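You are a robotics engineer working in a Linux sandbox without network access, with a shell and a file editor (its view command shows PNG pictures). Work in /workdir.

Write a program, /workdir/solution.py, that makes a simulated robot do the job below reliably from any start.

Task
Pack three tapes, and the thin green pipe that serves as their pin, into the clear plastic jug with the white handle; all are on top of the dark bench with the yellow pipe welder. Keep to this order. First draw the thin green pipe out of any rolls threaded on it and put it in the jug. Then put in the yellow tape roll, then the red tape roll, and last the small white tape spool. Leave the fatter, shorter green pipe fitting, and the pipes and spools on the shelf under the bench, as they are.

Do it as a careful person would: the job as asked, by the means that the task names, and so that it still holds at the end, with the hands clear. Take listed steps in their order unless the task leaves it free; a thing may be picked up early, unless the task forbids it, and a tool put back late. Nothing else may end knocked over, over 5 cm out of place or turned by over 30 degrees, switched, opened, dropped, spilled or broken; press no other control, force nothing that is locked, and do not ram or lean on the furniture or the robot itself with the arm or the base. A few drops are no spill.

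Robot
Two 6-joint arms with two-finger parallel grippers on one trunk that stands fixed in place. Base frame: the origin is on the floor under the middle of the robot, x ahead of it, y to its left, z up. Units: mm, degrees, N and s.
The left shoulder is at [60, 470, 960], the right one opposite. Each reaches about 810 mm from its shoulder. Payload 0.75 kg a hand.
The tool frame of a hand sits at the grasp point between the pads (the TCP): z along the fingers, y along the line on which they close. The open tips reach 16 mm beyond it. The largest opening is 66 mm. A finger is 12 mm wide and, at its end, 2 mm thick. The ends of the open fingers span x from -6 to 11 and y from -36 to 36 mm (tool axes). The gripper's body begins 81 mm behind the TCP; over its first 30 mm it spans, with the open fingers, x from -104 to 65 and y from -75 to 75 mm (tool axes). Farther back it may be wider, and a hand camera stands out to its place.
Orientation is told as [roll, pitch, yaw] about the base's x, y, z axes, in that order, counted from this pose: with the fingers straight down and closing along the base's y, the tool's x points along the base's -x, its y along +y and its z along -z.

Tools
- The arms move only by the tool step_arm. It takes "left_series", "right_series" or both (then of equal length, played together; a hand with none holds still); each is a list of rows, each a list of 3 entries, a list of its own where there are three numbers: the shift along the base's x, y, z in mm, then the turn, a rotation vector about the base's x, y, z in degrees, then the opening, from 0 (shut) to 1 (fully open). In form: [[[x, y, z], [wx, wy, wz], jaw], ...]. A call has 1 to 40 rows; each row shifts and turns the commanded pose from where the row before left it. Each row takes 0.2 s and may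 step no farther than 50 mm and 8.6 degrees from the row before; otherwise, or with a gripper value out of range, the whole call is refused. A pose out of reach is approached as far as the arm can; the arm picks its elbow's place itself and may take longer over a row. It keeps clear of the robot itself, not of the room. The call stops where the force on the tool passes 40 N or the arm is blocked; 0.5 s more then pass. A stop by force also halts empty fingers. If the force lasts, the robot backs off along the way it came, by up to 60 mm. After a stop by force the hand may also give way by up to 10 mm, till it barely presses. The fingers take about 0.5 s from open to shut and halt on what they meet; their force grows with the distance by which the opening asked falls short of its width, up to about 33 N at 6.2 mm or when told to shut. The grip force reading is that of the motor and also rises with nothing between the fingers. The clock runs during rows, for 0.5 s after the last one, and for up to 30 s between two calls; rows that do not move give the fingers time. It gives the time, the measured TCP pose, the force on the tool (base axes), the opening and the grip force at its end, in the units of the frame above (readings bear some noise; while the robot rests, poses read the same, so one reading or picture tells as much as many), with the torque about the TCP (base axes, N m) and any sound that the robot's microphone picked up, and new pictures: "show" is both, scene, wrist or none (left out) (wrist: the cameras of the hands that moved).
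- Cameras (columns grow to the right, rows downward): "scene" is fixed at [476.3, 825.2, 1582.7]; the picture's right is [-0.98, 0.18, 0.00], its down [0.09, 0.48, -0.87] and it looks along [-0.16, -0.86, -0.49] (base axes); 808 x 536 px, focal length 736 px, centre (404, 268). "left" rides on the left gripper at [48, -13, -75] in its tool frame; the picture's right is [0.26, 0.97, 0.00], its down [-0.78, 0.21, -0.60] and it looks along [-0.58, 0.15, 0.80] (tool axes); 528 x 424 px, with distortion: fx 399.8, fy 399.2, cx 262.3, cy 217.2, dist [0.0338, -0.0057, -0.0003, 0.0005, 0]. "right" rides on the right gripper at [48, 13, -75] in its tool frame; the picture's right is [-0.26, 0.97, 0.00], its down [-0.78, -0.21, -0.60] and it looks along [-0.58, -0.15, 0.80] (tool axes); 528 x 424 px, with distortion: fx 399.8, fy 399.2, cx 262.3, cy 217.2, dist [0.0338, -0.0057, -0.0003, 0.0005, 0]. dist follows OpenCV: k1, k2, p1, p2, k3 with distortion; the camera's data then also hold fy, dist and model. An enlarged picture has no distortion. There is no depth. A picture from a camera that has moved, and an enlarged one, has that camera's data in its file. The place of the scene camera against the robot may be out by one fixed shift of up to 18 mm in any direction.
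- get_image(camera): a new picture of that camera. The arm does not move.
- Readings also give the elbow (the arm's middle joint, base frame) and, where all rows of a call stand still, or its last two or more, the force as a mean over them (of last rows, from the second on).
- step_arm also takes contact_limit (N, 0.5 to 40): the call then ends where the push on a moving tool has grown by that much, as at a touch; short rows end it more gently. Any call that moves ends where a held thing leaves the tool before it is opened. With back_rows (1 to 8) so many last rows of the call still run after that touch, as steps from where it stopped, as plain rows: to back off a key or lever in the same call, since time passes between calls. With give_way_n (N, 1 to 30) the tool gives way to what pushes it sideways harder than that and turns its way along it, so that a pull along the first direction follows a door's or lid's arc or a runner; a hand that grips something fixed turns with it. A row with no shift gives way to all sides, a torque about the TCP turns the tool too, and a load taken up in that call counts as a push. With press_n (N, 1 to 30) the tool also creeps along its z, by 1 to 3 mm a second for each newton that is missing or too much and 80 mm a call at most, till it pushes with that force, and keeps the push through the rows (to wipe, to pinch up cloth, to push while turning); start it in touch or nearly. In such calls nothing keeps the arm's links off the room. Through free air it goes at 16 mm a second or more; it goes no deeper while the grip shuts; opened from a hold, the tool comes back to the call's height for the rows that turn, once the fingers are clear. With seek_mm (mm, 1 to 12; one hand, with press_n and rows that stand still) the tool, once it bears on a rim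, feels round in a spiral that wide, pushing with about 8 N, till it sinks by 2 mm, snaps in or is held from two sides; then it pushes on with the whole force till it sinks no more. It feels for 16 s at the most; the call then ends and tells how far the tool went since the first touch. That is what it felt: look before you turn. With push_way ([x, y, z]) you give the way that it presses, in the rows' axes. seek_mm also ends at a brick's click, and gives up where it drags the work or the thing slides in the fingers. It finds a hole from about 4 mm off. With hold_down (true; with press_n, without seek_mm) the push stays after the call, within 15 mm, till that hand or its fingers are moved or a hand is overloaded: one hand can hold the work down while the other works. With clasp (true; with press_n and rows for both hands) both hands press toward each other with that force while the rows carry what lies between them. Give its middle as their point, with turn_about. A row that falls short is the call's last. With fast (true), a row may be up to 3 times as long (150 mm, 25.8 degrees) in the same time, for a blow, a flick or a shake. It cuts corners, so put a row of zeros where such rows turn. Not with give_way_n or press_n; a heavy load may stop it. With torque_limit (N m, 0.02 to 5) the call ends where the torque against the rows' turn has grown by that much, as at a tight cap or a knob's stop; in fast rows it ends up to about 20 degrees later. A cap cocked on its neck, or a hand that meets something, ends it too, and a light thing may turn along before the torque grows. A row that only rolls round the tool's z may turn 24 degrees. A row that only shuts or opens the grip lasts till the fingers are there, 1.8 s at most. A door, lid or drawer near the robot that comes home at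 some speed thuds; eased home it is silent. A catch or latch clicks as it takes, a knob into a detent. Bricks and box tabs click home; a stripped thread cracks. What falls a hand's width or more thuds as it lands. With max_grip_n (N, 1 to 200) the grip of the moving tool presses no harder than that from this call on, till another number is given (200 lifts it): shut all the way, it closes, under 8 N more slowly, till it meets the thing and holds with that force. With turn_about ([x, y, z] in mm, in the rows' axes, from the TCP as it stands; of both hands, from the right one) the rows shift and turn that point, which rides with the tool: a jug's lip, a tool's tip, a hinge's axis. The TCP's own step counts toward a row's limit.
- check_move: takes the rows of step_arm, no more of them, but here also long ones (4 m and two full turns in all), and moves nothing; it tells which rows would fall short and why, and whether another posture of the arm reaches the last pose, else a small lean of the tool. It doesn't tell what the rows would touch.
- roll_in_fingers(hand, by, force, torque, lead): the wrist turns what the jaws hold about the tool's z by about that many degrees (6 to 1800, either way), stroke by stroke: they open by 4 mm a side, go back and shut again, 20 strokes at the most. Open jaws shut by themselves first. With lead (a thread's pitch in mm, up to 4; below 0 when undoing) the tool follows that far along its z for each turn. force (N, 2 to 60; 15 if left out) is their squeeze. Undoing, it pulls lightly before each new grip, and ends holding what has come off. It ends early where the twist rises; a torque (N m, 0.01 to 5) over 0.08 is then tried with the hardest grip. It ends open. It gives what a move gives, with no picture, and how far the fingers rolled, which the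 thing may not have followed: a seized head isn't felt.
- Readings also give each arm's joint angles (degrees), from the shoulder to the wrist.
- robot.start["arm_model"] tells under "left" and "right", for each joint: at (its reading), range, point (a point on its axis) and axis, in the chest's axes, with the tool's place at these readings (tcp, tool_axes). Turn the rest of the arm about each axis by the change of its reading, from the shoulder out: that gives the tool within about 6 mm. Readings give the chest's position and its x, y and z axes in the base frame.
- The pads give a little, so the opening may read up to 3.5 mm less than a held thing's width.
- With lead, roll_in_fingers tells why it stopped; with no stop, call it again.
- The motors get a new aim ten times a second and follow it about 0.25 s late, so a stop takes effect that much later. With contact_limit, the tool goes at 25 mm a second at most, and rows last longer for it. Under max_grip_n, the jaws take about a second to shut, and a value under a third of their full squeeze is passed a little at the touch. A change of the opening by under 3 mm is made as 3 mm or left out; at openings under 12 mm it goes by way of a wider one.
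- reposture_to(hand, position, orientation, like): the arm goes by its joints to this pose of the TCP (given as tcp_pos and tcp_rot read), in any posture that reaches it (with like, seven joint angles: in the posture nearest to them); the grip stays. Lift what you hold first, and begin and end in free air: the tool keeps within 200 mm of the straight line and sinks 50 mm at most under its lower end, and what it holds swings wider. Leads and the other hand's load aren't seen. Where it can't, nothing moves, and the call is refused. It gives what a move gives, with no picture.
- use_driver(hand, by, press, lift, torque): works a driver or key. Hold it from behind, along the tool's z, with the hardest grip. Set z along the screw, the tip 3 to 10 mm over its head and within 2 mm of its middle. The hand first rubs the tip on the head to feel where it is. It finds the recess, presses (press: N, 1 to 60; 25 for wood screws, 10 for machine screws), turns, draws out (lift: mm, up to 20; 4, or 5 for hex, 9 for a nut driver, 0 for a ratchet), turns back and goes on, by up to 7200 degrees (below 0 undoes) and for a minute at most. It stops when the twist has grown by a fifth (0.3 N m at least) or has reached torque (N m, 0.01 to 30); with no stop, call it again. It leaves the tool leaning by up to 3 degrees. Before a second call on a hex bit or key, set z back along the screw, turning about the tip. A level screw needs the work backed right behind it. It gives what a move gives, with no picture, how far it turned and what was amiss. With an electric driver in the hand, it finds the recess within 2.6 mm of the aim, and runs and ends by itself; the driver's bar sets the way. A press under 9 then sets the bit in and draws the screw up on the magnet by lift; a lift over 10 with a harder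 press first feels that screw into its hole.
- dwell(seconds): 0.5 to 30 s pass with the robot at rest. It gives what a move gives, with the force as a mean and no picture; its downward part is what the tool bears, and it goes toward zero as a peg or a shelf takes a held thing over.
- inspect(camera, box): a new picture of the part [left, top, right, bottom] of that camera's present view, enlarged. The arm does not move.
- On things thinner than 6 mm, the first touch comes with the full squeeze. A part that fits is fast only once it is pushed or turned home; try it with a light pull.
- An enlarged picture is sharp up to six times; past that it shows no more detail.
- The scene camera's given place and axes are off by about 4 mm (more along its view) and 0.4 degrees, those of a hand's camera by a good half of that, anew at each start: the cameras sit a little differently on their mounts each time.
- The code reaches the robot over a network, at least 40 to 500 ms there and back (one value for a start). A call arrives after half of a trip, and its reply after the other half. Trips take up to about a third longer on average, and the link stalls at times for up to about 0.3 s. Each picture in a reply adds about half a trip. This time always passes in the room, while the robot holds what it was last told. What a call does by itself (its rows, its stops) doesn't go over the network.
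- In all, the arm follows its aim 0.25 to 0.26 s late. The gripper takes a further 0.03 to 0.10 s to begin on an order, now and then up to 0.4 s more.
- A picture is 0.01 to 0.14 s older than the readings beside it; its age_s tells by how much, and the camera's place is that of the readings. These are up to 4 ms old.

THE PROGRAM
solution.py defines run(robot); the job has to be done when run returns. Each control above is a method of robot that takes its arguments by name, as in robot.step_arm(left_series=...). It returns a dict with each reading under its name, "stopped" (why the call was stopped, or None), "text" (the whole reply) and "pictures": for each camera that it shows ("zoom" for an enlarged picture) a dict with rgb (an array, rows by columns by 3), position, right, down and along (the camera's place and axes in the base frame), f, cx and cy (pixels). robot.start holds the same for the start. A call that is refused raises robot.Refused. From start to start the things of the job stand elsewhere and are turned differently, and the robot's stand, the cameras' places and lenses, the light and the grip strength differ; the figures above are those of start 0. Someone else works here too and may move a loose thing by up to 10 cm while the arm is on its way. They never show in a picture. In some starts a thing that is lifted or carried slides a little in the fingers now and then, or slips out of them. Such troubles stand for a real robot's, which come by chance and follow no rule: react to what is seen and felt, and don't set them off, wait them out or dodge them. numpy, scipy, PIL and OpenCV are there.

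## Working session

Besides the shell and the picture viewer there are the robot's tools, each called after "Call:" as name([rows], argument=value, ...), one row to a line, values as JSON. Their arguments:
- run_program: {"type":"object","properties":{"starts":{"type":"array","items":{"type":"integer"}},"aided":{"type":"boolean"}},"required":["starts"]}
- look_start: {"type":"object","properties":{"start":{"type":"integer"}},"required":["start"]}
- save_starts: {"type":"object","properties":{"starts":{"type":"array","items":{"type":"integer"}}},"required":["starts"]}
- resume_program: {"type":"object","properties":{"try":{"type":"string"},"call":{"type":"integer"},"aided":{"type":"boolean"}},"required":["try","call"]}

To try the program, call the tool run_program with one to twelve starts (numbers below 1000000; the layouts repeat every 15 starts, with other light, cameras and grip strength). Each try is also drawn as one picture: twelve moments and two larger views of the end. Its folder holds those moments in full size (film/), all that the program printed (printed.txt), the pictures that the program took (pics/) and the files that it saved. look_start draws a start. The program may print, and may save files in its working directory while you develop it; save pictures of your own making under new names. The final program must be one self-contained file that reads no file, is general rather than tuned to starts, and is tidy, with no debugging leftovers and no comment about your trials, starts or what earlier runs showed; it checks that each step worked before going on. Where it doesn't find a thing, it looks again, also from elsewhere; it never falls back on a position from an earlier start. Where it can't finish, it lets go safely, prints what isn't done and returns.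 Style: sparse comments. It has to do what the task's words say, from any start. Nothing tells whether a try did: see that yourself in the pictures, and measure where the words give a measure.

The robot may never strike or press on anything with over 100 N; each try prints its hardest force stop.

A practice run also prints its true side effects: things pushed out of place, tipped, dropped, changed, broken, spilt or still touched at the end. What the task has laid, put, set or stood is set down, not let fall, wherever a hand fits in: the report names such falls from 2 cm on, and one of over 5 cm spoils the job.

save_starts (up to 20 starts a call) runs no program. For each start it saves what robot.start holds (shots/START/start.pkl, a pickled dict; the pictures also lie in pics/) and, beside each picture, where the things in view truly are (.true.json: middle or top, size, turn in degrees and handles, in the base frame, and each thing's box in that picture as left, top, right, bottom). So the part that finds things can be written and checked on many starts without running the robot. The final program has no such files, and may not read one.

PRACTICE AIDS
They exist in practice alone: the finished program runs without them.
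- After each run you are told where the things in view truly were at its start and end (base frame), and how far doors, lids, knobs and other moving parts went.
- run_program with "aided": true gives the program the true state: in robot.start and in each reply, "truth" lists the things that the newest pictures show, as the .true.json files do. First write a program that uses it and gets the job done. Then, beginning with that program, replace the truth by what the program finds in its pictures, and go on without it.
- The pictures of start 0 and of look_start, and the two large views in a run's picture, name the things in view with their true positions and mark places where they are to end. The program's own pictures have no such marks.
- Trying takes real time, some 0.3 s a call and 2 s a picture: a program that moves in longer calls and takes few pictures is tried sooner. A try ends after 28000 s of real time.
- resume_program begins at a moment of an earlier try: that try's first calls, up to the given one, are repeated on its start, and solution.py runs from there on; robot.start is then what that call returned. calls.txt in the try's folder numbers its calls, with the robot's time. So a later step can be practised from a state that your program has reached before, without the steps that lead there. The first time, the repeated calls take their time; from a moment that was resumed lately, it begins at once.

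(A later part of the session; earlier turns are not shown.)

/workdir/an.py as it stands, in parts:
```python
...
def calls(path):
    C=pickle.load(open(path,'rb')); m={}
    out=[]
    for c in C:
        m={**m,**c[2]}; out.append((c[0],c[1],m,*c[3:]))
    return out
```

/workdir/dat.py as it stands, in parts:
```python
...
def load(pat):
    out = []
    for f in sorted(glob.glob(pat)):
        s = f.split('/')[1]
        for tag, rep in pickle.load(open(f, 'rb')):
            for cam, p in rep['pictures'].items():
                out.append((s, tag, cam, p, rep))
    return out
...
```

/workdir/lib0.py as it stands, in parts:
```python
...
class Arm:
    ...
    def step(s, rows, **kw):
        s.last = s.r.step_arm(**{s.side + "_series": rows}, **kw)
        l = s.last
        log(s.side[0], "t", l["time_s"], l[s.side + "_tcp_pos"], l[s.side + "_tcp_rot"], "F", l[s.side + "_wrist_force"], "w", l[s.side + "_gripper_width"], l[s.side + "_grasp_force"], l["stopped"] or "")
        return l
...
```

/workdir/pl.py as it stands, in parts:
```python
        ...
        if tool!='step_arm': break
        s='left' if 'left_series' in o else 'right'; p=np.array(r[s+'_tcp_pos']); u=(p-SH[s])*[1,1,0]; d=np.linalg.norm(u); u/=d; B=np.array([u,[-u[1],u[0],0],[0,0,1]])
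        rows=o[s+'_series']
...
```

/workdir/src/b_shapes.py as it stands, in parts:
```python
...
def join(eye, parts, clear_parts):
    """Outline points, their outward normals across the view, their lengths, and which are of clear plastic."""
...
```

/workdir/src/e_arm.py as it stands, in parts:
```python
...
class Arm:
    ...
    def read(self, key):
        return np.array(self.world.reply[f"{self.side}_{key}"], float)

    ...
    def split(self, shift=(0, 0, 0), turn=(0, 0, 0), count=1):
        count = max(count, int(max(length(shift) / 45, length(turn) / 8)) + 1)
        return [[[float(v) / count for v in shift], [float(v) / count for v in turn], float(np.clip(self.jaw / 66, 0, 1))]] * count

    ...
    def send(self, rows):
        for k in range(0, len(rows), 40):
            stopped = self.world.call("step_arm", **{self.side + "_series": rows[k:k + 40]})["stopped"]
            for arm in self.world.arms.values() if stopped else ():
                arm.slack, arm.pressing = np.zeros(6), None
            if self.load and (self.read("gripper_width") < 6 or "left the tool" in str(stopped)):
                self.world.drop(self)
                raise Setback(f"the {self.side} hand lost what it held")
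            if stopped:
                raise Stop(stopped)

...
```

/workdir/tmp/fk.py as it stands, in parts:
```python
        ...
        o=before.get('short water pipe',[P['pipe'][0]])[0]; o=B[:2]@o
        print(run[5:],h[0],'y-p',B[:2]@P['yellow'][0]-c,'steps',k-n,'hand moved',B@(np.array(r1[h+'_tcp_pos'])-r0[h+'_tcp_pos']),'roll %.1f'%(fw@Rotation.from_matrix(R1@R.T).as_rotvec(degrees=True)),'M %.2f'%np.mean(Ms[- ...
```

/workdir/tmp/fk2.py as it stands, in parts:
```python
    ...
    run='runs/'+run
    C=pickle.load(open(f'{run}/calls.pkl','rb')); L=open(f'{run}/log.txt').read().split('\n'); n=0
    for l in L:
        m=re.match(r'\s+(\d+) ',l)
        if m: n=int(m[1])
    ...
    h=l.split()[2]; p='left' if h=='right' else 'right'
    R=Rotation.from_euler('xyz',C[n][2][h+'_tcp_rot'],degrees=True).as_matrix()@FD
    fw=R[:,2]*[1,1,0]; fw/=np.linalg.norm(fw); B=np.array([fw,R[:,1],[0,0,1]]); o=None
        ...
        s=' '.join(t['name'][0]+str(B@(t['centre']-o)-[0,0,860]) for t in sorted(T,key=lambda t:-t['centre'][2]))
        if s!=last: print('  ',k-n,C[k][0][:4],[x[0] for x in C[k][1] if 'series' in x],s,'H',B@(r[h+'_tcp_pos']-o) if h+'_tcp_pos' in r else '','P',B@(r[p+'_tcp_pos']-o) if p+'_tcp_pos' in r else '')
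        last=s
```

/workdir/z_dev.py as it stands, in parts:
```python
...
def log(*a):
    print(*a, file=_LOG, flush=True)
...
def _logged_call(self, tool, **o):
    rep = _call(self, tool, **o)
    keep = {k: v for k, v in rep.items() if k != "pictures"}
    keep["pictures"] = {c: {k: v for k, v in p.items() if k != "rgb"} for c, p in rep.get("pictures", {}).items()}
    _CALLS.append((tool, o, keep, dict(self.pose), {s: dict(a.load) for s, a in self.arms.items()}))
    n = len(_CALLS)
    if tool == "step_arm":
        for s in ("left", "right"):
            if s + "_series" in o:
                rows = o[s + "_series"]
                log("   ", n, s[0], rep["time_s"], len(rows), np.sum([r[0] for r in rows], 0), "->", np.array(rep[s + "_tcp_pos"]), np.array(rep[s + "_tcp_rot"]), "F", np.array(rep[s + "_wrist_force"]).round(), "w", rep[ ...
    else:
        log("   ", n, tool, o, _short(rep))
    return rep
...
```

Call:
run_program(starts=[105,106,107,108,110,111,112,113,114,115,116,117], aided=true)

```text
start 105: the program ran to its end; ended at 202 s after 159 calls; force stops 0; side effects: none; picture: runs/023_start105/film.png
truly, at the start (base frame, mm): short water pipe middle [438.0, -190.0, 915.0], turned -90.0 degrees; plastic jug middle [447.0, 54.0, 935.0], turned -93.0 degrees; insulating tape middle [440.0, -190.0, 904.0], turned 90.0 degrees; insulating tape middle [440.0, -190.0, 885.0], turned 90.0 degrees; thread tape middle [438.0, -190.0, 868.0], turned 90.0 degrees; pipe socket fitting middle [488.0, -350.0, 908.0], turned -90.0 degrees
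truly, at the end (base frame, mm): short water pipe middle [477.0, 49.0, 919.0], turned -44.0 degrees; plastic jug middle [447.0, 54.0, 935.0], turned -93.0 degrees; insulating tape middle [435.0, 86.0, 873.0], turned 95.0 degrees; insulating tape middle [462.0, 87.0, 892.0], turned 98.0 degrees; thread tape middle [439.0, 47.0, 891.0], turned 117.0 degrees; pipe welder switch middle [550.0, 25.0, 903.0], turned to -0.0 degrees (shut 0.0, open 50.0); pipe welder middle [608.0, -100.0, 906.0], turned -90.0 degrees; pipe socket fitting middle [488.0, -350.0, 908.0], turned -90.0 degrees
truly, parts that move: pipe welder switch turns from 0 (shut) to 50 (open) degrees: -0 at the start, -0 to -0 on the way, -0 at the end; hose seals drawer slides from 0 (shut) to 179 (open) mm: 0 at the start, 0 to 0 on the way, 0 at the end

start 106: the program ran to its end; ended at 221 s after 171 calls; force stops 0; side effects: none; picture: runs/023_start106/film.png
truly, at the start (base frame, mm): short water pipe middle [388.0, -140.0, 915.0], turned -90.0 degrees; plastic jug middle [382.0, 140.0, 935.0], turned 48.0 degrees; insulating tape middle [390.0, -140.0, 904.0], turned 90.0 degrees; insulating tape middle [390.0, -140.0, 885.0], turned 90.0 degrees; thread tape middle [388.0, -140.0, 868.0], turned 90.0 degrees; pipe socket fitting middle [438.0, -300.0, 908.0], turned -90.0 degrees; pipe welder middle [558.0, -50.0, 906.0], turned -90.0 degrees; pipe welder switch middle [500.0, 75.0, 903.0], turned to -0.0 degrees (shut 0.0, open 50.0)
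truly, at the end (base frame, mm): short water pipe middle [360.0, 135.0, 907.0], turned -46.0 degrees; plastic jug middle [382.0, 141.0, 935.0], turned 48.0 degrees; insulating tape middle [375.0, 109.0, 873.0], turned 97.0 degrees; insulating tape middle [388.0, 121.0, 910.0], turned 153.0 degrees; thread tape middle [392.0, 135.0, 928.0], turned 108.0 degrees; pipe welder switch middle [500.0, 75.0, 903.0], turned to -0.0 degrees (shut 0.0, open 50.0); pipe socket fitting middle [438.0, -300.0, 908.0], turned -90.0 degrees; pipe welder middle [558.0, -50.0, 906.0], turned -90.0 degrees
truly, parts that move: pipe welder switch turns from 0 (shut) to 50 (open) degrees: -0 at the start, -0 to -0 on the way, -0 at the end

start 107: the program ran to its end; ended at 201 s after 160 calls; force stops 0; side effects: none; picture: runs/023_start107/film.png
truly, at the start (base frame, mm): short water pipe middle [438.0, -140.0, 915.0], turned -90.0 degrees; plastic jug middle [437.0, 53.0, 935.0], turned 156.0 degrees; insulating tape middle [440.0, -140.0, 904.0], turned 90.0 degrees; insulating tape middle [440.0, -140.0, 885.0], turned 90.0 degrees; thread tape middle [438.0, -140.0, 868.0], turned 90.0 degrees; pipe socket fitting middle [488.0, -300.0, 908.0], turned -90.0 degrees
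truly, at the end (base frame, mm): short water pipe middle [465.0, 63.0, 917.0], turned -125.0 degrees; plastic jug middle [437.0, 53.0, 935.0], turned 156.0 degrees; insulating tape middle [445.0, 52.0, 873.0], turned 109.0 degrees; insulating tape middle [466.0, 16.0, 912.0], turned -151.0 degrees; thread tape middle [443.0, 50.0, 906.0], turned 121.0 degrees; pipe welder switch middle [550.0, 75.0, 903.0], turned to -0.0 degrees (shut 0.0, open 50.0); pipe socket fitting middle [488.0, -300.0, 908.0], turned -90.0 degrees; pipe welder middle [608.0, -50.0, 906.0], turned -90.0 degrees
truly, parts that move: pipe welder switch turns from 0 (shut) to 50 (open) degrees: -0 at the start, -0 to -0 on the way, -0 at the end; hose seals drawer slides from 0 (shut) to 179 (open) mm: 0 at the start, 0 to 0 on the way, 0 at the end

start 108: the program ran to its end; ended at 208 s after 169 calls; force stops 0; side effects: none; picture: runs/023_start108/film.png
truly, at the start (base frame, mm): short water pipe middle [438.0, -140.0, 915.0], turned -90.0 degrees; plastic jug middle [407.0, 80.0, 935.0], turned 82.0 degrees; insulating tape middle [440.0, -140.0, 904.0], turned 90.0 degrees; insulating tape middle [440.0, -140.0, 885.0], turned 90.0 degrees; thread tape middle [438.0, -140.0, 868.0], turned 90.0 degrees; pipe socket fitting middle [488.0, -300.0, 908.0], turned -90.0 degrees
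truly, at the end (base frame, mm): short water pipe middle [375.0, 84.0, 919.0], turned -170.0 degrees; plastic jug middle [408.0, 81.0, 935.0], turned 83.0 degrees; insulating tape middle [413.0, 66.0, 873.0], turned 130.0 degrees; insulating tape middle [415.0, 59.0, 892.0], turned 139.0 degrees; thread tape middle [425.0, 69.0, 910.0], turned 112.0 degrees; pipe socket fitting middle [488.0, -300.0, 908.0], turned -90.0 degrees; pipe welder switch middle [550.0, 75.0, 903.0], turned to -0.0 degrees (shut 0.0, open 50.0); pipe welder middle [608.0, -50.0, 906.0], turned -90.0 degrees
truly, parts that move: pipe welder switch turns from 0 (shut) to 50 (open) degrees: -0 at the start, -0 to -0 on the way, -0 at the end; hose seals drawer slides from 0 (shut) to 179 (open) mm: 0 at the start, 0 to 0 on the way, 0 at the end; tile wedges drawer slides from 0 (shut) to 179 (open) mm: 0 at the start, 0 to 0 on the way, 0 at the end; hot clips drawer slides from 0 (shut) to 179 (open) mm: 0 at the start, 0 to 0 on the way, 0 at the end; cold clips drawer slides from 0 (shut) to 179 (open) mm: 0 at the start, 0 to 0 on the way, 0 at the end

start 110: the program ran to its end; ended at 444 s after 372 calls; force stops 7, the hardest at 40 N; side effects: none; picture: runs/023_start110/film.png
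truly, at the start (base frame, mm): short water pipe middle [488.0, -140.0, 915.0], turned -90.0 degrees; plastic jug middle [461.0, 33.0, 935.0], turned 8.0 degrees; insulating tape middle [490.0, -140.0, 904.0], turned 90.0 degrees; insulating tape middle [490.0, -140.0, 885.0], turned 90.0 degrees; thread tape middle [488.0, -140.0, 868.0], turned 90.0 degrees; pipe socket fitting middle [538.0, -300.0, 908.0], turned -90.0 degrees
truly, at the end (base frame, mm): short water pipe middle [465.0, 20.0, 903.0], turned -111.0 degrees; plastic jug middle [486.0, 21.0, 935.0], turned 6.0 degrees; insulating tape middle [417.0, -178.0, 888.0], turned 115.0 degrees; insulating tape middle [456.0, -148.0, 885.0], turned 100.0 degrees; thread tape middle [456.0, -151.0, 868.0], turned 97.0 degrees; pipe socket fitting middle [538.0, -300.0, 908.0], turned -90.0 degrees; pipe welder switch middle [600.0, 75.0, 903.0], turned to -0.0 degrees (shut 0.0, open 50.0); pipe welder middle [658.0, -50.0, 906.0], turned -90.0 degrees
truly, parts that move: pipe welder switch turns from 0 (shut) to 50 (open) degrees: -0 at the start, -0 to -0 on the way, -0 at the end; hose seals drawer slides from 0 (shut) to 179 (open) mm: 0 at the start, 0 to 0 on the way, 0 at the end
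Not packed: yellow, red, white (the yellow one could not be got into the jug).

start 111: the program ran to its end; ended at 287 s after 171 calls; force stops 0; side effects: none; picture: runs/023_start111/film.png
truly, at the start (base frame, mm): short water pipe middle [338.0, -140.0, 915.0], turned -90.0 degrees; plastic jug middle [335.0, 30.0, 935.0], turned 144.0 degrees; insulating tape middle [340.0, -140.0, 904.0], turned 90.0 degrees; insulating tape middle [340.0, -140.0, 885.0], turned 90.0 degrees; thread tape middle [338.0, -140.0, 868.0], turned 90.0 degrees; pipe socket fitting middle [388.0, -300.0, 908.0], turned -90.0 degrees; tile wedges drawer middle [633.0, -300.0, 1400.0], slid to 0.0 (shut 0.0, open 179.0); hose seals drawer middle [633.0, -100.0, 1400.0], slid to 0.0 (shut 0.0, open 179.0); pipe welder middle [508.0, -50.0, 906.0], turned -90.0 degrees; plumbing rag middle [312.0, -499.0, 869.0], its own corners [[311.0, -448.0, 861.0], [308.0, -454.0, 862.0], [287.0, -464.0, 861.0], [275.0, -457.0, 861.0]], 28% lying open; pipe welder switch middle [450.0, 75.0, 903.0], turned to -0.0 degrees (shut 0.0, open 50.0)
truly, at the end (base frame, mm): short water pipe middle [351.0, 21.0, 904.0], turned 156.0 degrees; plastic jug middle [333.0, 32.0, 935.0], turned 144.0 degrees; insulating tape middle [360.0, 45.0, 895.0], turned -176.0 degrees; insulating tape middle [352.0, -1.0, 894.0], turned -16.0 degrees; thread tape middle [326.0, 24.0, 914.0], turned 36.0 degrees; pipe socket fitting middle [388.0, -300.0, 908.0], turned -90.0 degrees; pipe welder switch middle [450.0, 75.0, 903.0], turned to -0.0 degrees (shut 0.0, open 50.0); pipe welder middle [508.0, -50.0, 906.0], turned -90.0 degrees; hose seals drawer middle [633.0, -100.0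, 1400.0], slid to 0.0 (shut 0.0, open 179.0); tile wedges drawer middle [633.0, -300.0, 1400.0], slid to 0.0 (shut 0.0, open 179.0)
truly, parts that move: tile wedges drawer slides from 0 (shut) to 179 (open) mm: 0 at the start, 0 to 0 on the way, 0 at the end; hose seals drawer slides from 0 (shut) to 179 (open) mm: 0 at the start, 0 to 0 on the way, 0 at the end; pipe welder switch turns from 0 (shut) to 50 (open) degrees: -0 at the start, -0 to -0 on the way, -0 at the end

start 112: the program ran to its end; ended at 658 s after 416 calls; force stops 5, the hardest at 40 N; side effects: none; picture: runs/023_start112/film.png
truly, at the start (base frame, mm): short water pipe middle [488.0, -140.0, 915.0], turned -90.0 degrees; plastic jug middle [483.0, 160.0, 935.0], turned 66.0 degrees; insulating tape middle [490.0, -140.0, 904.0], turned 90.0 degrees; insulating tape middle [490.0, -140.0, 885.0], turned 90.0 degrees; thread tape middle [488.0, -140.0, 868.0], turned 90.0 degrees; pipe socket fitting middle [538.0, -300.0, 908.0], turned -90.0 degrees
truly, at the end (base frame, mm): short water pipe middle [476.0, 140.0, 903.0], turned -119.0 degrees; plastic jug middle [483.0, 159.0, 935.0], turned 66.0 degrees; insulating tape middle [458.0, 165.0, 915.0], turned -3.0 degrees; insulating tape middle [459.0, 114.0, 894.0], turned 149.0 degrees; thread tape middle [480.0, 144.0, 929.0], turned 116.0 degrees; pipe welder switch middle [600.0, 75.0, 903.0], turned to -0.0 degrees (shut 0.0, open 50.0); pipe socket fitting middle [538.0, -300.0, 908.0], turned -90.0 degrees; pipe welder middle [658.0, -50.0, 906.0], turned -90.0 degrees
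truly, parts that move: pipe welder switch turns from 0 (shut) to 50 (open) degrees: -0 at the start, -0 to -0 on the way, -0 at the end; test pump lever turns from 0 (shut) to 26 (open) degrees: -0 at the start, -0 to -0 on the way, -0 at the end; hose seals drawer slides from 0 (shut) to 179 (open) mm: 0 at the start, 0 to 0 on the way, 0 at the end

start 113: the program ran to its end; ended at 405 s after 299 calls; force stops 2, the hardest at 40 N; side effects: none; picture: runs/023_start113/film.png
truly, at the start (base frame, mm): short water pipe middle [388.0, -140.0, 915.0], turned -90.0 degrees; plastic jug middle [370.0, 59.0, 935.0], turned 95.0 degrees; insulating tape middle [390.0, -140.0, 904.0], turned 90.0 degrees; insulating tape middle [390.0, -140.0, 885.0], turned 90.0 degrees; thread tape middle [388.0, -140.0, 868.0], turned 90.0 degrees; pipe socket fitting middle [438.0, -300.0, 908.0], turned -90.0 degrees; plumbing rag middle [362.0, -499.0, 869.0], its own corners [[361.0, -448.0, 861.0], [358.0, -454.0, 862.0], [337.0, -464.0, 861.0], [325.0, -457.0, 861.0]], 28% lying open
truly, at the end (base frame, mm): short water pipe middle [374.0, 36.0, 904.0], turned -122.0 degrees; plastic jug middle [370.0, 59.0, 935.0], turned 94.0 degrees; insulating tape middle [359.0, 66.0, 894.0], turned -158.0 degrees; insulating tape middle [375.0, 11.0, 895.0], turned 58.0 degrees; thread tape middle [350.0, 49.0, 927.0], turned 104.0 degrees; pipe socket fitting middle [438.0, -300.0, 908.0], turned -90.0 degrees; pipe welder switch middle [500.0, 75.0, 903.0], turned to -0.0 degrees (shut 0.0, open 50.0); pipe welder middle [558.0, -50.0, 906.0], turned -90.0 degrees
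truly, parts that move: pipe welder switch turns from 0 (shut) to 50 (open) degrees: -0 at the start, -0 to -0 on the way, -0 at the end; tile wedges drawer slides from 0 (shut) to 179 (open) mm: 0 at the start, 0 to 0 on the way, 0 at the end

start 114: the program ran to its end; ended at 216 s after 186 calls; force stops 2, the hardest at 40 N; side effects: none; picture: runs/023_start114/film.png
truly, at the start (base frame, mm): short water pipe middle [388.0, -140.0, 915.0], turned -90.0 degrees; plastic jug middle [377.0, 113.0, 935.0], turned 56.0 degrees; insulating tape middle [390.0, -140.0, 904.0], turned 90.0 degrees; insulating tape middle [390.0, -140.0, 885.0], turned 90.0 degrees; thread tape middle [388.0, -140.0, 868.0], turned 90.0 degrees; pipe socket fitting middle [438.0, -300.0, 908.0], turned -90.0 degrees; pipe welder middle [558.0, -50.0, 906.0], turned -90.0 degrees; pipe welder switch middle [500.0, 75.0, 903.0], turned to -0.0 degrees (shut 0.0, open 50.0); hose seals drawer middle [683.0, -100.0, 1400.0], slid to 0.0 (shut 0.0, open 179.0); tile wedges drawer middle [683.0, -300.0, 1400.0], slid to 0.0 (shut 0.0, open 179.0)
truly, at the end (base frame, mm): short water pipe middle [363.0, 104.0, 905.0], turned -6.0 degrees; plastic jug middle [378.0, 113.0, 935.0], turned 56.0 degrees; insulating tape middle [352.0, 88.0, 873.0], turned 136.0 degrees; insulating tape middle [385.0, 82.0, 898.0], turned 113.0 degrees; thread tape middle [366.0, 127.0, 892.0], turned 35.0 degrees; pipe socket fitting middle [438.0, -300.0, 908.0], turned -90.0 degrees; pipe welder switch middle [500.0, 75.0, 903.0], turned to -0.0 degrees (shut 0.0, open 50.0); pipe welder middle [558.0, -50.0, 906.0], turned -90.0 degrees
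truly, parts that move: pipe welder switch turns from 0 (shut) to 50 (open) degrees: -0 at the start, -0 to -0 on the way, -0 at the end; hose seals drawer slides from 0 (shut) to 179 (open) mm: 0 at the start, 0 to 0 on the way, 0 at the end; tile wedges drawer slides from 0 (shut) to 179 (open) mm: 0 at the start, 0 to 0 on the way, 0 at the end

start 115: the program ran to its end; ended at 275 s after 180 calls; force stops 0; side effects: none; picture: runs/023_start115/film.png
truly, at the start (base frame, mm): short water pipe middle [338.0, -140.0, 915.0], turned -90.0 degrees; plastic jug middle [319.0, 196.0, 935.0], turned 94.0 degrees; insulating tape middle [340.0, -140.0, 904.0], turned 90.0 degrees; insulating tape middle [340.0, -140.0, 885.0], turned 90.0 degrees; thread tape middle [338.0, -140.0, 868.0], turned 90.0 degrees; pipe socket fitting middle [388.0, -300.0, 908.0], turned -90.0 degrees; hose seals drawer middle [633.0, -100.0, 1400.0], slid to 0.0 (shut 0.0, open 179.0); pipe welder middle [508.0, -50.0, 906.0], turned -90.0 degrees; tile wedges drawer middle [633.0, -300.0, 1400.0], slid to 0.0 (shut 0.0, open 179.0); pipe welder switch middle [450.0, 75.0, 903.0], turned to -0.0 degrees (shut 0.0, open 50.0)
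truly, at the end (base frame, mm): short water pipe middle [321.0, 175.0, 903.0], turned -51.0 degrees; plastic jug middle [319.0, 196.0, 935.0], turned 94.0 degrees; insulating tape middle [349.0, 173.0, 895.0], turned 89.0 degrees; insulating tape middle [292.0, 177.0, 896.0], turned 85.0 degrees; thread tape middle [323.0, 207.0, 918.0], turned 142.0 degrees; pipe welder switch middle [450.0, 75.0, 903.0], turned to -0.0 degrees (shut 0.0, open 50.0); pipe welder middle [508.0, -50.0, 906.0], turned -90.0 degrees; pipe socket fitting middle [388.0, -300.0, 908.0], turned -90.0 degrees
truly, parts that move: hose seals drawer slides from 0 (shut) to 179 (open) mm: 0 at the start, 0 to 0 on the way, 0 at the end; tile wedges drawer slides from 0 (shut) to 179 (open) mm: 0 at the start, 0 to 0 on the way, 0 at the end; pipe welder switch turns from 0 (shut) to 50 (open) degrees: -0 at the start, -0 to -0 on the way, -0 at the end; test pump lever turns from 0 (shut) to 26 (open) degrees: -0 at the start, -0 to -0 on the way, -0 at the end

start 116: the program ran to its end; ended at 222 s after 172 calls; force stops 0; side effects: none; picture: runs/023_start116/film.png
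truly, at the start (base frame, mm): short water pipe middle [388.0, -190.0, 915.0], turned -90.0 degrees; plastic jug middle [405.0, 96.0, 935.0], turned -77.0 degrees; insulating tape middle [390.0, -190.0, 904.0], turned 90.0 degrees; insulating tape middle [390.0, -190.0, 885.0], turned 90.0 degrees; thread tape middle [388.0, -190.0, 868.0], turned 90.0 degrees; pipe socket fitting middle [438.0, -350.0, 908.0], turned -90.0 degrees
truly, at the end (base frame, mm): short water pipe middle [412.0, 138.0, 918.0], turned -66.0 degrees; plastic jug middle [405.0, 97.0, 935.0], turned -77.0 degrees; insulating tape middle [394.0, 124.0, 894.0], turned 103.0 degrees; insulating tape middle [376.0, 117.0, 894.0], turned 103.0 degrees; thread tape middle [427.0, 99.0, 890.0], turned 57.0 degrees; pipe welder switch middle [500.0, 25.0, 903.0], turned to -0.0 degrees (shut 0.0, open 50.0); pipe welder middle [558.0, -100.0, 906.0], turned -90.0 degrees; pipe socket fitting middle [438.0, -350.0, 908.0], turned -90.0 degrees
truly, parts that move: pipe welder switch turns from 0 (shut) to 50 (open) degrees: -0 at the start, -0 to -0 on the way, -0 at the end; hose seals drawer slides from 0 (shut) to 179 (open) mm: 0 at the start, 0 to 0 on the way, 0 at the end; hot clips drawer slides from 0 (shut) to 179 (open) mm: 0 at the start, 0 to 0 on the way, 0 at the end

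start 117: the program ran to its end; ended at 263 s after 214 calls; force stops 0; side effects: none; picture: runs/023_start117/film.png
truly, at the start (base frame, mm): short water pipe middle [438.0, -140.0, 915.0], turned -90.0 degrees; plastic jug middle [427.0, 169.0, 935.0], turned -3.0 degrees; insulating tape middle [440.0, -140.0, 904.0], turned 90.0 degrees; insulating tape middle [440.0, -140.0, 885.0], turned 90.0 degrees; thread tape middle [438.0, -140.0, 868.0], turned 90.0 degrees; pipe socket fitting middle [488.0, -300.0, 908.0], turned -90.0 degrees
truly, at the end (base frame, mm): short water pipe middle [407.0, 171.0, 904.0], turned -97.0 degrees; plastic jug middle [426.0, 169.0, 935.0], turned -3.0 degrees; insulating tape middle [395.0, 148.0, 894.0], turned 155.0 degrees; insulating tape middle [403.0, 196.0, 895.0], turned 161.0 degrees; thread tape middle [418.0, 203.0, 949.0], turned -169.0 degrees; pipe welder switch middle [550.0, 75.0, 903.0], turned to -0.0 degrees (shut 0.0, open 50.0); pipe welder middle [608.0, -50.0, 906.0], turned -90.0 degrees; pipe socket fitting middle [488.0, -300.0, 908.0], turned -90.0 degrees
truly, parts that move: pipe welder switch turns from 0 (shut) to 50 (open) degrees: -0 at the start, -0 to -0 on the way, -0 at the end; hose seals drawer slides from 0 (shut) to 179 (open) mm: 0 at the start, 0 to 0 on the way, 0 at the end
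```

```bash
cd /workdir && python3 sm.py 023 | cut -c1-230; python3 tmp/fk.py 023
```

```text
start105 find yellow@0 find jug@3 pull6 p+ R y+ R r+ R w+ cpu 21 calls 159
start106 find yellow@0 find jug@3 pull9 p+ R y+ R r+ R w+ cpu 25 calls 171
start107 find yellow@0 find jug@3 pull6 p+ R y+ R r+ R w+ cpu 22 calls 160
start108 find yellow@0 find jug@3 pull7 p+ R y+ R r+ R w+ cpu 21 calls 169
start110 find yellow@0 find jug@3 move_stack@9 
    [68] pull the right hand lost what it held pull9 
    [69] draw_pipe the right hand lost what it held find jug@71 
    [73] travel stopped in row 1 (left hand): the force on the tool passed its limit at 40 N (the readings are from after the st find yellow@86 find pipe@89 
    [138] bear stopped in row 2 (right hand): the force on the tool passed its limit at 40 N (the readings are from after the sto pull19 
    [149] bear stopped in row 2 (right hand): the force on the tool passed its limit at 40 N (the readings are from after the sto 
    [162] pull the pull was stopped again and again 
    [165] draw_pipe the pull was stopped again and again find jug@169 find yellow@173 find pipe@176 
    [226] bear stopped in row 2 (right hand): the force on the tool passed its limit at 40 N (the readings are from after the sto pull18 
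    [240] pull the right hand lost what it held 
    [241] draw_pipe the right hand lost what it held find jug@243 find yellow@247 find pipe@250 pull9 p+ find yellow@321 R 
    [334] approach the yellow one is not where it was seen find jug@336 find yellow@337 L find jug@340 find yellow@341 L find jug@342 find yellow@343 L find jug@344 find yellow@345 R 
    [349] approach the right hand finds no pose that is free and within reach find jug@349 find yellow@352 L find jug@354 find yellow@355 L find jug@358 find yellow@360 L find jug@362 find yellow@364 L find jug@367 find yellow@369
start111 find yellow@0 find jug@3 
    [15] check the jug one has been moved find jug@17 find yellow@21 find pipe@23 pull7 p+ R y+ R r+ R w+ cpu 30 calls 171
start112 find yellow@0 find jug@3 
    [41] pull the rolls did not stay as they lay pull2 
    [45] draw_pipe the rolls did not stay as they lay find jug@49 find yellow@54 find pipe@56 
    [73] check the jug one has been moved find jug@76 find yellow@83 find pipe@85 
    [103] check the jug one has been moved find jug@106 find yellow@112 find pipe@114 
    [134] check the jug one has been moved find jug@137 find yellow@144 find pipe@147 
    [212] bear stopped in row 2 (right hand): the force on the tool passed its limit at 40 N (the readings are from after the sto pull29 
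    [226] pull the pull was stopped again and again 
    [229] draw_pipe the pull was stopped again and again find jug@233 find yellow@237 find pipe@240 pull7 p+ R y+ R 
    [366] put_in_jug the red one has stayed on a finger r+ R w+ cpu 73 calls 416
start113 find yellow@0 find jug@3 
    [45] pull the right hand lost what it held pull9 
    [46] draw_pipe the right hand lost what it held find jug@48 find yellow@52 find pipe@54 
    [93] pull the pipe did not come free pull9 
    [98] draw_pipe the pipe did not come free find jug@102 find yellow@107 find pipe@109 pull29 p+ R y+ R r+ R w+ cpu 39 calls 299
start114 find yellow@0 find jug@3 
    [53] bear stopped in row 2 (right hand): the force on the tool passed its limit at 40 N (the readings are from after the sto pull19 p+ R y+ R r+ R w+ cpu 25 calls 186
start115 find yellow@0 find jug@3 pull8 p+ L y+ L r+ L find jug@160 w+ cpu 33 calls 180
start116 find yellow@0 find jug@3 pull7 p+ R y+ R r+ R w+ cpu 24 calls 172
start117 find yellow@0 find jug@3 
    [11] check the jug one has been moved find jug@11 find yellow@15 find pipe@18 pull6 p+ R 
    [113] put_in_jug the yellow one has stayed on a finger y+ R 
    [156] put_in_jug the red one has stayed on a finger r+ R w+ cpu 28 calls 214
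023_start105 l y-p [1.5 0.9] steps 9 hand moved [-0.2 -0.3 -0.3] roll -0.0 M -0.09 Fz 18 after [2. 4.] [2. 4.]
023_start106 l y-p [1.1 0.6] steps 12 hand moved [ 0.  -0.2  0. ] roll 0.2 M -0.15 Fz 16 after [2. 8.] [2. 8.] [1. 7.]
023_start107 l y-p [1.9 1.3] steps 9 hand moved [-0.2 -0.4 -0.2] roll 0.1 M -0.01 Fz 19 after [3. 3.] [3. 5.] [1. 6.]
023_start108 l y-p [1.4 0.5] steps 10 hand moved [ 1.6  4.  -0.9] roll 1.0 M 0.09 Fz 18 after [2. 2.] [2. 2.] [2. 1.]
023_start110 l y-p [ 1.7 -0.1] steps 12 hand moved [ 0.5 -0.  -0.6] roll 0.6 M -0.84 Fz -2 after [-1. -6.] [3. 8.] [2. 8.]
023_start111 l y-p [ 2.1 -0.2] steps 10 hand moved [-0.1 -0.9 -0.1] roll 0.2 M -0.15 Fz 19 after [4. 3.] [4. 3.] [2. 3.]
023_start112 l y-p [1.4 0.9] steps 25 hand moved [-402.2  160.2  206.8] roll -2.0 M 0.04 Fz -9 after [-18.  -5.] [-13.  -4.] [-14.   1.]
023_start113 l y-p [2.  0.3] steps 21 hand moved [-205.7  295.5  207.3] roll 18.8 M -0.06 Fz 10 after [-8. -9.] [-4. -9.] [-8. -4.]
023_start114 l y-p [0.5 0.8] steps 28 hand moved [-0.4  4.2 -1.1] roll -0.2 M -0.14 Fz 1 after [1. 6.] [ 3. 13.] [ 3. 18.]
023_start115 l y-p [0.3 2.5] steps 11 hand moved [-0.   0.2 -0.2] roll 0.3 M 0.14 Fz 17 after [-0.  7.] [-0.  8.] [-0.  7.]
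023_start116 l y-p [0.2 2.3] steps 10 hand moved [-0.6  1.5 -0.2] roll 0.0 M 0.33 Fz 18 after [-3.  7.] [-3.  8.] [-3.  8.]
023_start117 l y-p [0.6 1.7] steps 9 hand moved [ 0.5 -0.1 -0.2] roll -0.1 M 0.12 Fz 19 after [-1.  3.] [-1.  3.] [-2.  1.]
```

```bash
cd /workdir && cat > pl2.py <<'P'
# compact trace of each pull: pl2.py run [which...]
import sys,pickle,re,numpy as np
from scipy.spatial.transform import Rotation
np.set_printoptions(precision=0,suppress=True,linewidth=220)
run='runs/'+sys.argv[1]; C=pickle.load(open(f'{run}/calls.pkl','rb')); L=open(f'{run}/log.txt').read().split('\n')
SH={'left':np.array([60,470,960]),'right':np.array([60,-470,960])}; n=0; starts=[]
f=lambda v,k=0:'('+','.join(f'{x:.{k}f}'.replace('-0','0') if abs(x)<.5/10**k else f'{x:.{k}f}' for x in v)+')'
for l in L:
    m=re.match(r'\s+(\d+) ',l)
    if m: n=int(m[1])
    if l.startswith('pull'): starts.append((n,l))
for i,(n,l) in enumerate(starts):
    if len(sys.argv)>2 and str(i) not in sys.argv[2:]: continue
    h=l.split()[2]; p=l.split()[1]; r0=C[n][2]; print(l,'puller rot',r0[p+'_tcp_rot'],'grip',r0[p+'_grasp_force'])
    def B(s):
        u=(np.array(r0[s+'_tcp_pos'])-SH[s])*[1,1,0]; u/=np.linalg.norm(u); return np.array([u,[-u[1],u[0],0],[0,0,1]])
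    Bh,Bp=B(h),B(p); o={}
    for k in range(n,n+60):
        tool,opt,r=C[k][:3]
        if tool!='step_arm': break
        s='left' if 'left_series' in opt else 'right'; rows=opt[s+'_series']
        T={}
        for t in sorted(r.get('truth',[]),key=lambda t:-t['centre'][2]):
            key={'short water pipe':'p','insulating tape':'y','thread tape':'w'}.get(t['name'])
            if key and key not in T: T[key]=(np.array(t['centre']),t.get('tilt',0)); o.setdefault(key,T[key][0])
        print(k,'H' if s==h else 'P',f(B(s)@np.sum([x[0] for x in rows],0)),'| H',f(Bh@(np.array(r[h+'_tcp_pos'])-r0[h+'_tcp_pos']),1),f(Bh@r[h+'_wrist_force']),'| P',f(Bp@(np.array(r[p+'_tcp_pos'])-r0[p+'_tcp_pos'])),f(Bp@r[p+'_wrist_force']),'w',r[p+'_gripper_width'],'|',*[k+f(Bp@(T[k][0]-o[k]))+('/%d'%T[k][1] if T[k][1]>1 else '') for k in 'pyw' if k in T],('STOP '+r['stopped'][:60]) if r['stopped'] else '')
        if r[p+'_gripper_width']>30 or r[p+'_gripper_width']<6 or r[p+'_tcp_pos'][2]-r0[p+'_tcp_pos'][2]>70: break
P
python3 pl2.py 023_start110 0 1
```

```text
pull right left ([ 434.4 -173.5  924.2] R(-38,66)) puller rot [2.7, -38.5, 86.2] grip 25.1
56 P (0,0,0) | H (0.0,0.0,0.0) (3,-1,11) | P (0,0,0) (-1,-2,6) w 18.6 | p(0,0,0) y(0,0,0) w(0,0,0) 
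57 H (-2,-1,-19) | H (0.2,-0.1,0.0) (8,-2,15) | P (0,0,0) (0,-1,6) w 18.6 | p(-1,1,0) y(0,0,0) w(0,0,0) 
58 P (7,-1,32) | H (0.0,3.3,0.5) (-16,4,18) | P (1,0,2) (-16,5,-19) w 18.6 | p(2,0,2)/2 y(3,-1,2)/4 w(5,-1,2)/4 
59 P (-1,1,3) | H (0.0,3.5,0.5) (-15,5,17) | P (1,0,2) (-4,-1,-16) w 18.5 | p(2,0,2)/3 y(4,0,2)/5 w(5,-1,2)/5 
60 P (0,0,4) | H (0.0,3.6,0.5) (-13,4,17) | P (1,0,3) (-4,1,-21) w 18.6 | p(3,-1,3)/3 y(4,-1,2)/5 w(7,-1,2)/5 
61 P (0,0,4) | H (0.0,3.8,0.5) (-6,3,17) | P (1,0,3) (2,-1,-22) w 18.6 | p(3,-1,3)/3 y(4,-1,2)/6 w(7,-1,3)/6 
62 P (1,0,5) | H (0.2,4.4,0.4) (-5,3,16) | P (1,-1,4) (-1,0,-23) w 18.8 | p(3,-1,4)/4 y(5,-1,3)/7 w(8,-1,3)/7 
63 P (0,0,5) | H (0.1,5.7,0.7) (-4,4,18) | P (2,-1,4) (5,-3,-23) w 18.9 | p(5,-1,4)/5 y(7,-1,3)/8 w(10,-1,4)/8 
64 P (0,0,5) | H (0.2,6.7,0.8) (-4,4,17) | P (2,-2,5) (-3,0,-30) w 19.0 | p(5,-1,5)/6 y(8,-1,3)/9 w(12,-1,4)/9 
65 H (-1,-2,-14) | H (0.2,7.3,0.7) (-5,4,20) | P (2,-2,6) (-2,0,-29) w 19.0 | p(6,-2,5)/7 y(8,-1,4)/10 w(12,0,5)/10 
66 P (-1,1,5) | H (0.1,7.4,0.7) (-5,4,21) | P (3,-2,7) (6,-3,-28) w 19.0 | p(7,-1,5)/6 y(9,-2,4)/10 w(12,0,5)/10 
67 P (0,0,5) | H (0.2,7.5,0.7) (-5,4,21) | P (3,-2,7) (4,-3,-30) w 18.9 | p(7,-1,5)/6 y(9,-2,4)/10 w(13,-1,4)/10 
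68 P (-4,2,23) | H (0.5,0.2,-0.6) (16,-3,-2) | P (4,4,73) (-7,3,-3) w 0.0 | p(-1,0,6)/16 y(2,-2,4)/16 w(13,0,7)/14 STOP stopped in row 3 (right hand): the held thing left the tool;
pull right left ([ 431.  -175.9  922.3] R(-37,74)) puller rot [5.3, -38.6, 65.6] grip 25.4
117 P (0,0,0) | H (0.0,0.0,0.0) (5,-2,11) | P (0,0,0) (3,-2,8) w 18.3 | p(0,0,0)/3 y(0,0,0) w(0,0,0) 
118 H (-1,-1,-18) | H (0.2,0.2,0.0) (-4,-1,18) | P (0,0,0) (3,-1,7) w 18.3 | p(0,0,0)/3 y(0,0,0) w(0,0,0) 
119 P (8,-2,34) | H (0.5,0.4,0.4) (-5,0,18) | P (0,0,1) (-15,2,-21) w 18.3 | p(0,0,1)/3 y(1,-1,1)/2 w(1,-1,1)/2 
120 P (0,0,4) | H (0.4,4.9,-0.2) (-11,2,18) | P (1,0,2) (-10,1,-21) w 18.3 | p(-1,-1,2) y(0,-2,1)/2 w(0,-2,1)/2 
121 P (0,0,4) | H (0.5,5.0,-0.1) (-10,1,18) | P (1,0,3) (-12,2,-23) w 18.3 | p(0,-1,3) y(0,-3,1)/3 w(0,-2,1)/3 
122 P (0,1,4) | H (0.4,5.9,0.0) (-8,3,16) | P (1,0,3) (-2,0,-22) w 18.3 | p(0,-1,3)/2 y(2,-3,2)/4 w(1,-2,2)/4 
123 P (0,0,5) | H (0.7,6.4,0.3) (-8,2,18) | P (2,-1,4) (6,-3,-21) w 18.3 | p(2,-1,4)/2 y(3,-3,2)/5 w(2,-3,2)/5 
124 P (1,-1,6) | H (0.7,7.5,0.3) (-7,2,17) | P (2,-1,4) (4,-2,-26) w 18.3 | p(2,-2,5)/3 y(4,-3,2)/6 w(3,-2,3)/6 
125 P (0,0,5) | H (0.9,8.9,0.4) (-7,4,18) | P (3,-1,6) (7,-2,-26) w 18.4 | p(4,-2,6)/4 y(5,-3,3)/8 w(7,-3,4)/8 
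126 P (0,0,6) | H (0.9,9.6,0.7) (-4,4,19) | P (3,-1,6) (-2,-1,-34) w 18.4 | p(5,-2,6)/5 y(6,-3,4)/9 w(8,-3,4)/9 
127 P (-1,0,5) | H (0.7,10.7,1.1) (-4,4,18) | P (4,-2,7) (16,-5,-28) w 18.4 | p(5,-3,7)/5 y(8,-3,4)/9 w(9,-3,5)/9 
128 P (-5,1,23) | H (1.1,10.3,3.1) (1,-1,1) | P (3,-2,12) (7,-2,4) w 18.5 | p(5,-3,9)/8 y(9,-3,6)/11 w(11,-2,7)/11 STOP stopped in row 3 (right hand): the force on the tool passed 
129 H (-6,-6,-56) | H (0.5,9.0,-0.4) (-4,2,18) | P (2,-2,9) (1,-1,-1) w 18.4 | p(5,-2,7)/8 y(7,-3,4)/12 w(10,-1,5)/11 
130 P (4,0,22) | H (0.5,9.1,-0.4) (-3,2,17) | P (2,-2,9) (6,-3,-11) w 18.4 | p(5,-2,7)/8 y(8,-3,4)/12 w(10,-1,5)/11 
131 P (0,0,6) | H (0.5,9.3,-0.3) (-2,3,17) | P (2,-2,9) (6,-2,-13) w 18.4 | p(5,-2,7)/8 y(8,-2,4)/12 w(10,-1,5)/11 
132 P (0,0,6) | H (0.6,10.5,0.0) (-2,2,17) | P (3,-2,10) (6,-2,-20) w 18.4 | p(6,-2,7)/8 y(9,-3,4)/12 w(12,-1,5)/12 
133 P (0,1,6) | H (0.5,11.9,0.0) (-2,3,18) | P (4,-2,10) (17,-3,-18) w 18.4 | p(7,-2,8)/8 y(10,-3,4)/13 w(14,-2,6)/12 
134 P (0,0,7) | H (0.6,12.2,0.1) (-3,2,17) | P (4,-3,10) (16,-6,-22) w 18.4 | p(8,-2,8)/8 y(11,-3,5)/13 w(14,-2,6)/13 
135 P (0,0,6) | H (0.6,13.5,0.4) (-3,3,17) | P (5,-3,11) (27,-6,-22) w 18.4 | p(9,-3,9)/9 y(13,-3,5)/13 w(15,-1,6)/13 
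136 P (0,-1,7) | H (0.7,13.7,0.5) (-2,3,17) | P (5,-3,11) (19,-5,-31) w 18.4 | p(9,-3,9)/9 y(13,-3,5)/14 w(15,-1,6)/13 
137 P (0,0,7) | H (0.7,13.7,0.7) (-3,4,18) | P (5,-3,12) (17,-4,-35) w 18.4 | p(10,-2,9)/9 y(13,-3,5)/14 w(16,-2,7)/14 
138 P (0,0,7) | H (0.8,13.9,1.0) (2,1,0) | P (5,-3,12) (3,0,1) w 18.4 | p(9,-3,10)/9 y(13,-3,6)/14 w(16,-2,7)/13 STOP stopped in row 2 (right hand): the force on the tool passed 
139 H (-5,-8,-50) | H (0.3,13.0,-0.1) (8,2,14) | P (4,-3,10) (0,1,-2) w 18.4 | p(9,-3,8)/9 y(13,-3,4)/13 w(15,-1,6)/13 
140 P (2,1,22) | H (0.1,12.6,-0.1) (1,3,14) | P (4,-2,10) (0,0,-16) w 18.4 | p(8,-2,8)/9 y(12,-3,4)/13 w(15,-1,6)/13 
141 P (-1,1,5) | H (0.1,12.3,0.0) (1,2,14) | P (4,-3,10) (8,-2,-16) w 18.4 | p(8,-2,8)/9 y(12,-3,4)/13 w(14,-1,6)/13 
142 P (0,1,6) | H (0.1,12.1,0.1) (2,2,15) | P (4,-2,11) (9,-3,-20) w 18.4 | p(8,-2,8)/9 y(12,-3,4)/14 w(14,-1,6)/13 
143 P (0,0,6) | H (0.2,11.8,0.1) (0,2,14) | P (3,-3,11) (11,-4,-22) w 18.4 | p(7,-2,9)/9 y(11,-2,5)/14 w(14,-1,6)/13 
144 P (0,0,6) | H (0.2,11.7,0.2) (1,3,15) | P (3,-3,11) (19,-5,-21) w 18.4 | p(7,-2,9)/9 y(11,-2,5)/14 w(14,-1,6)/13 
145 P (1,0,7) | H (0.2,12.1,0.4) (1,3,14) | P (4,-3,11) (14,-5,-28) w 18.4 | p(8,-2,9)/9 y(12,-3,5)/14 w(14,-1,6)/14 
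146 P (0,0,6) | H (0.1,12.3,0.8) (0,3,15) | P (4,-3,12) (9,-3,-35) w 18.4 | p(8,-2,10)/9 y(12,-3,5)/14 w(15,-1,7)/14 
147 P (0,1,6) | H (0.0,13.2,1.2) (-3,3,16) | P (4,-3,13) (21,-7,-30) w 18.4 | p(8,-2,10)/9 y(13,-3,6)/14 w(16,-1,8)/14 
148 H (-1,-6,-14) | H (-0.1,14.2,1.9) (-18,6,22) | P (4,-3,13) (25,-5,-29) w 18.4 | p(10,-2,11)/10 y(13,-2,7)/15 w(17,-1,8)/14 
149 P (0,0,7) | H (0.5,12.8,2.3) (1,0,0) | P (4,-2,13) (3,-1,0) w 18.4 | p(8,-2,11)/9 y(13,-3,7)/14 w(15,-1,8)/14 STOP stopped in row 2 (right hand): the force on the tool passed 
150 H (-4,-7,-45) | H (-0.2,12.0,0.3) (1,3,12) | P (3,-2,11) (1,1,-2) w 18.4 | p(7,-2,9)/9 y(11,-2,5)/14 w(14,-1,6)/14 
151 P (3,0,22) | H (-0.2,12.0,0.4) (-8,4,13) | P (3,-2,11) (1,0,-15) w 18.4 | p(7,-2,9)/9 y(11,-2,5)/14 w(14,-1,6)/13 
152 P (-1,1,5) | H (-0.2,11.8,0.5) (-6,4,13) | P (3,-2,12) (0,0,-20) w 18.4 | p(7,-2,9)/9 y(11,-2,5)/14 w(14,-1,6)/14 
153 P (-1,1,5) | H (0.0,10.9,0.3) (-4,2,14) | P (2,-2,12) (2,0,-22) w 18.4 | p(6,-2,9)/9 y(10,-2,5)/14 w(14,0,6)/13 
154 P (0,1,5) | H (0.1,10.6,0.5) (-3,3,13) | P (2,-2,12) (5,-3,-24) w 18.4 | p(6,-2,9)/9 y(10,-2,5)/14 w(12,0,6)/13 
155 P (0,0,5) | H (0.0,10.9,0.8) (-3,3,14) | P (2,-2,12) (16,-5,-20) w 18.4 | p(7,-1,10)/9 y(10,-1,5)/14 w(14,0,7)/14 
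156 P (1,-1,6) | H (0.1,11.2,1.2) (-3,3,13) | P (2,-2,13) (11,-5,-27) w 18.4 | p(7,-2,11)/9 y(11,-2,6)/14 w(14,0,7)/14 
157 P (1,0,6) | H (0.0,12.8,2.1) (-2,4,14) | P (4,-2,14) (15,-4,-28) w 18.4 | p(8,-2,12)/10 y(12,-2,7)/15 w(16,-1,8)/15 
158 H (-1,-6,-14) | H (0.2,13.1,2.6) (-4,3,18) | P (4,-2,14) (15,-6,-27) w 18.4 | p(8,-2,12)/10 y(12,-2,7)/15 w(16,-1,9)/15 
159 P (0,0,6) | H (0.1,13.0,2.9) (-5,3,18) | P (4,-3,15) (15,-5,-31) w 18.4 | p(8,-2,13)/10 y(12,-2,8)/15 w(16,-1,9)/15 
160 H (-1,-6,-14) | H (0.7,13.1,3.1) (-22,8,25) | P (4,-3,15) (14,-5,-32) w 18.4 | p(8,-2,13)/9 y(13,-3,8)/15 w(15,-1,9)/14 
161 P (0,0,6) | H (0.7,12.6,3.4) (-21,7,23) | P (4,-3,16) (10,-3,-37) w 18.4 | p(8,-3,13)/9 y(12,-3,8)/14 w(15,-2,9)/14 
162 P (-5,3,14) | H (1.3,10.7,3.8) (-2,1,1) | P (3,-2,16) (6,-2,3) w 18.4 | p(7,-3,14)/9 y(10,-3,8)/14 w(14,-2,10)/14 STOP stopped in row 2 (right hand): the force on the tool passed 
163 P (-6,3,-29) | H (1.3,10.9,3.8) (-2,0,1) | P (3,-1,8) (10,-4,17) w 18.4 | p(6,0,5)/9 y(11,0,1)/4 w(13,2,2)/4 
164 P (-3,2,-8) | H (1.3,10.9,3.8) (-2,0,0) | P (2,0,7) (12,-3,20) w 18.4 | p(6,0,4)/9 y(11,0,1)/3 w(13,2,1)/3 
165 P (0,0,0) | H (1.0,10.5,2.5) (0,0,-1) | P (-2,0,-7) (3,-2,8) w 38.3 | p(9,2,3)/6 y(12,1,0) w(13,2,0) 
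```

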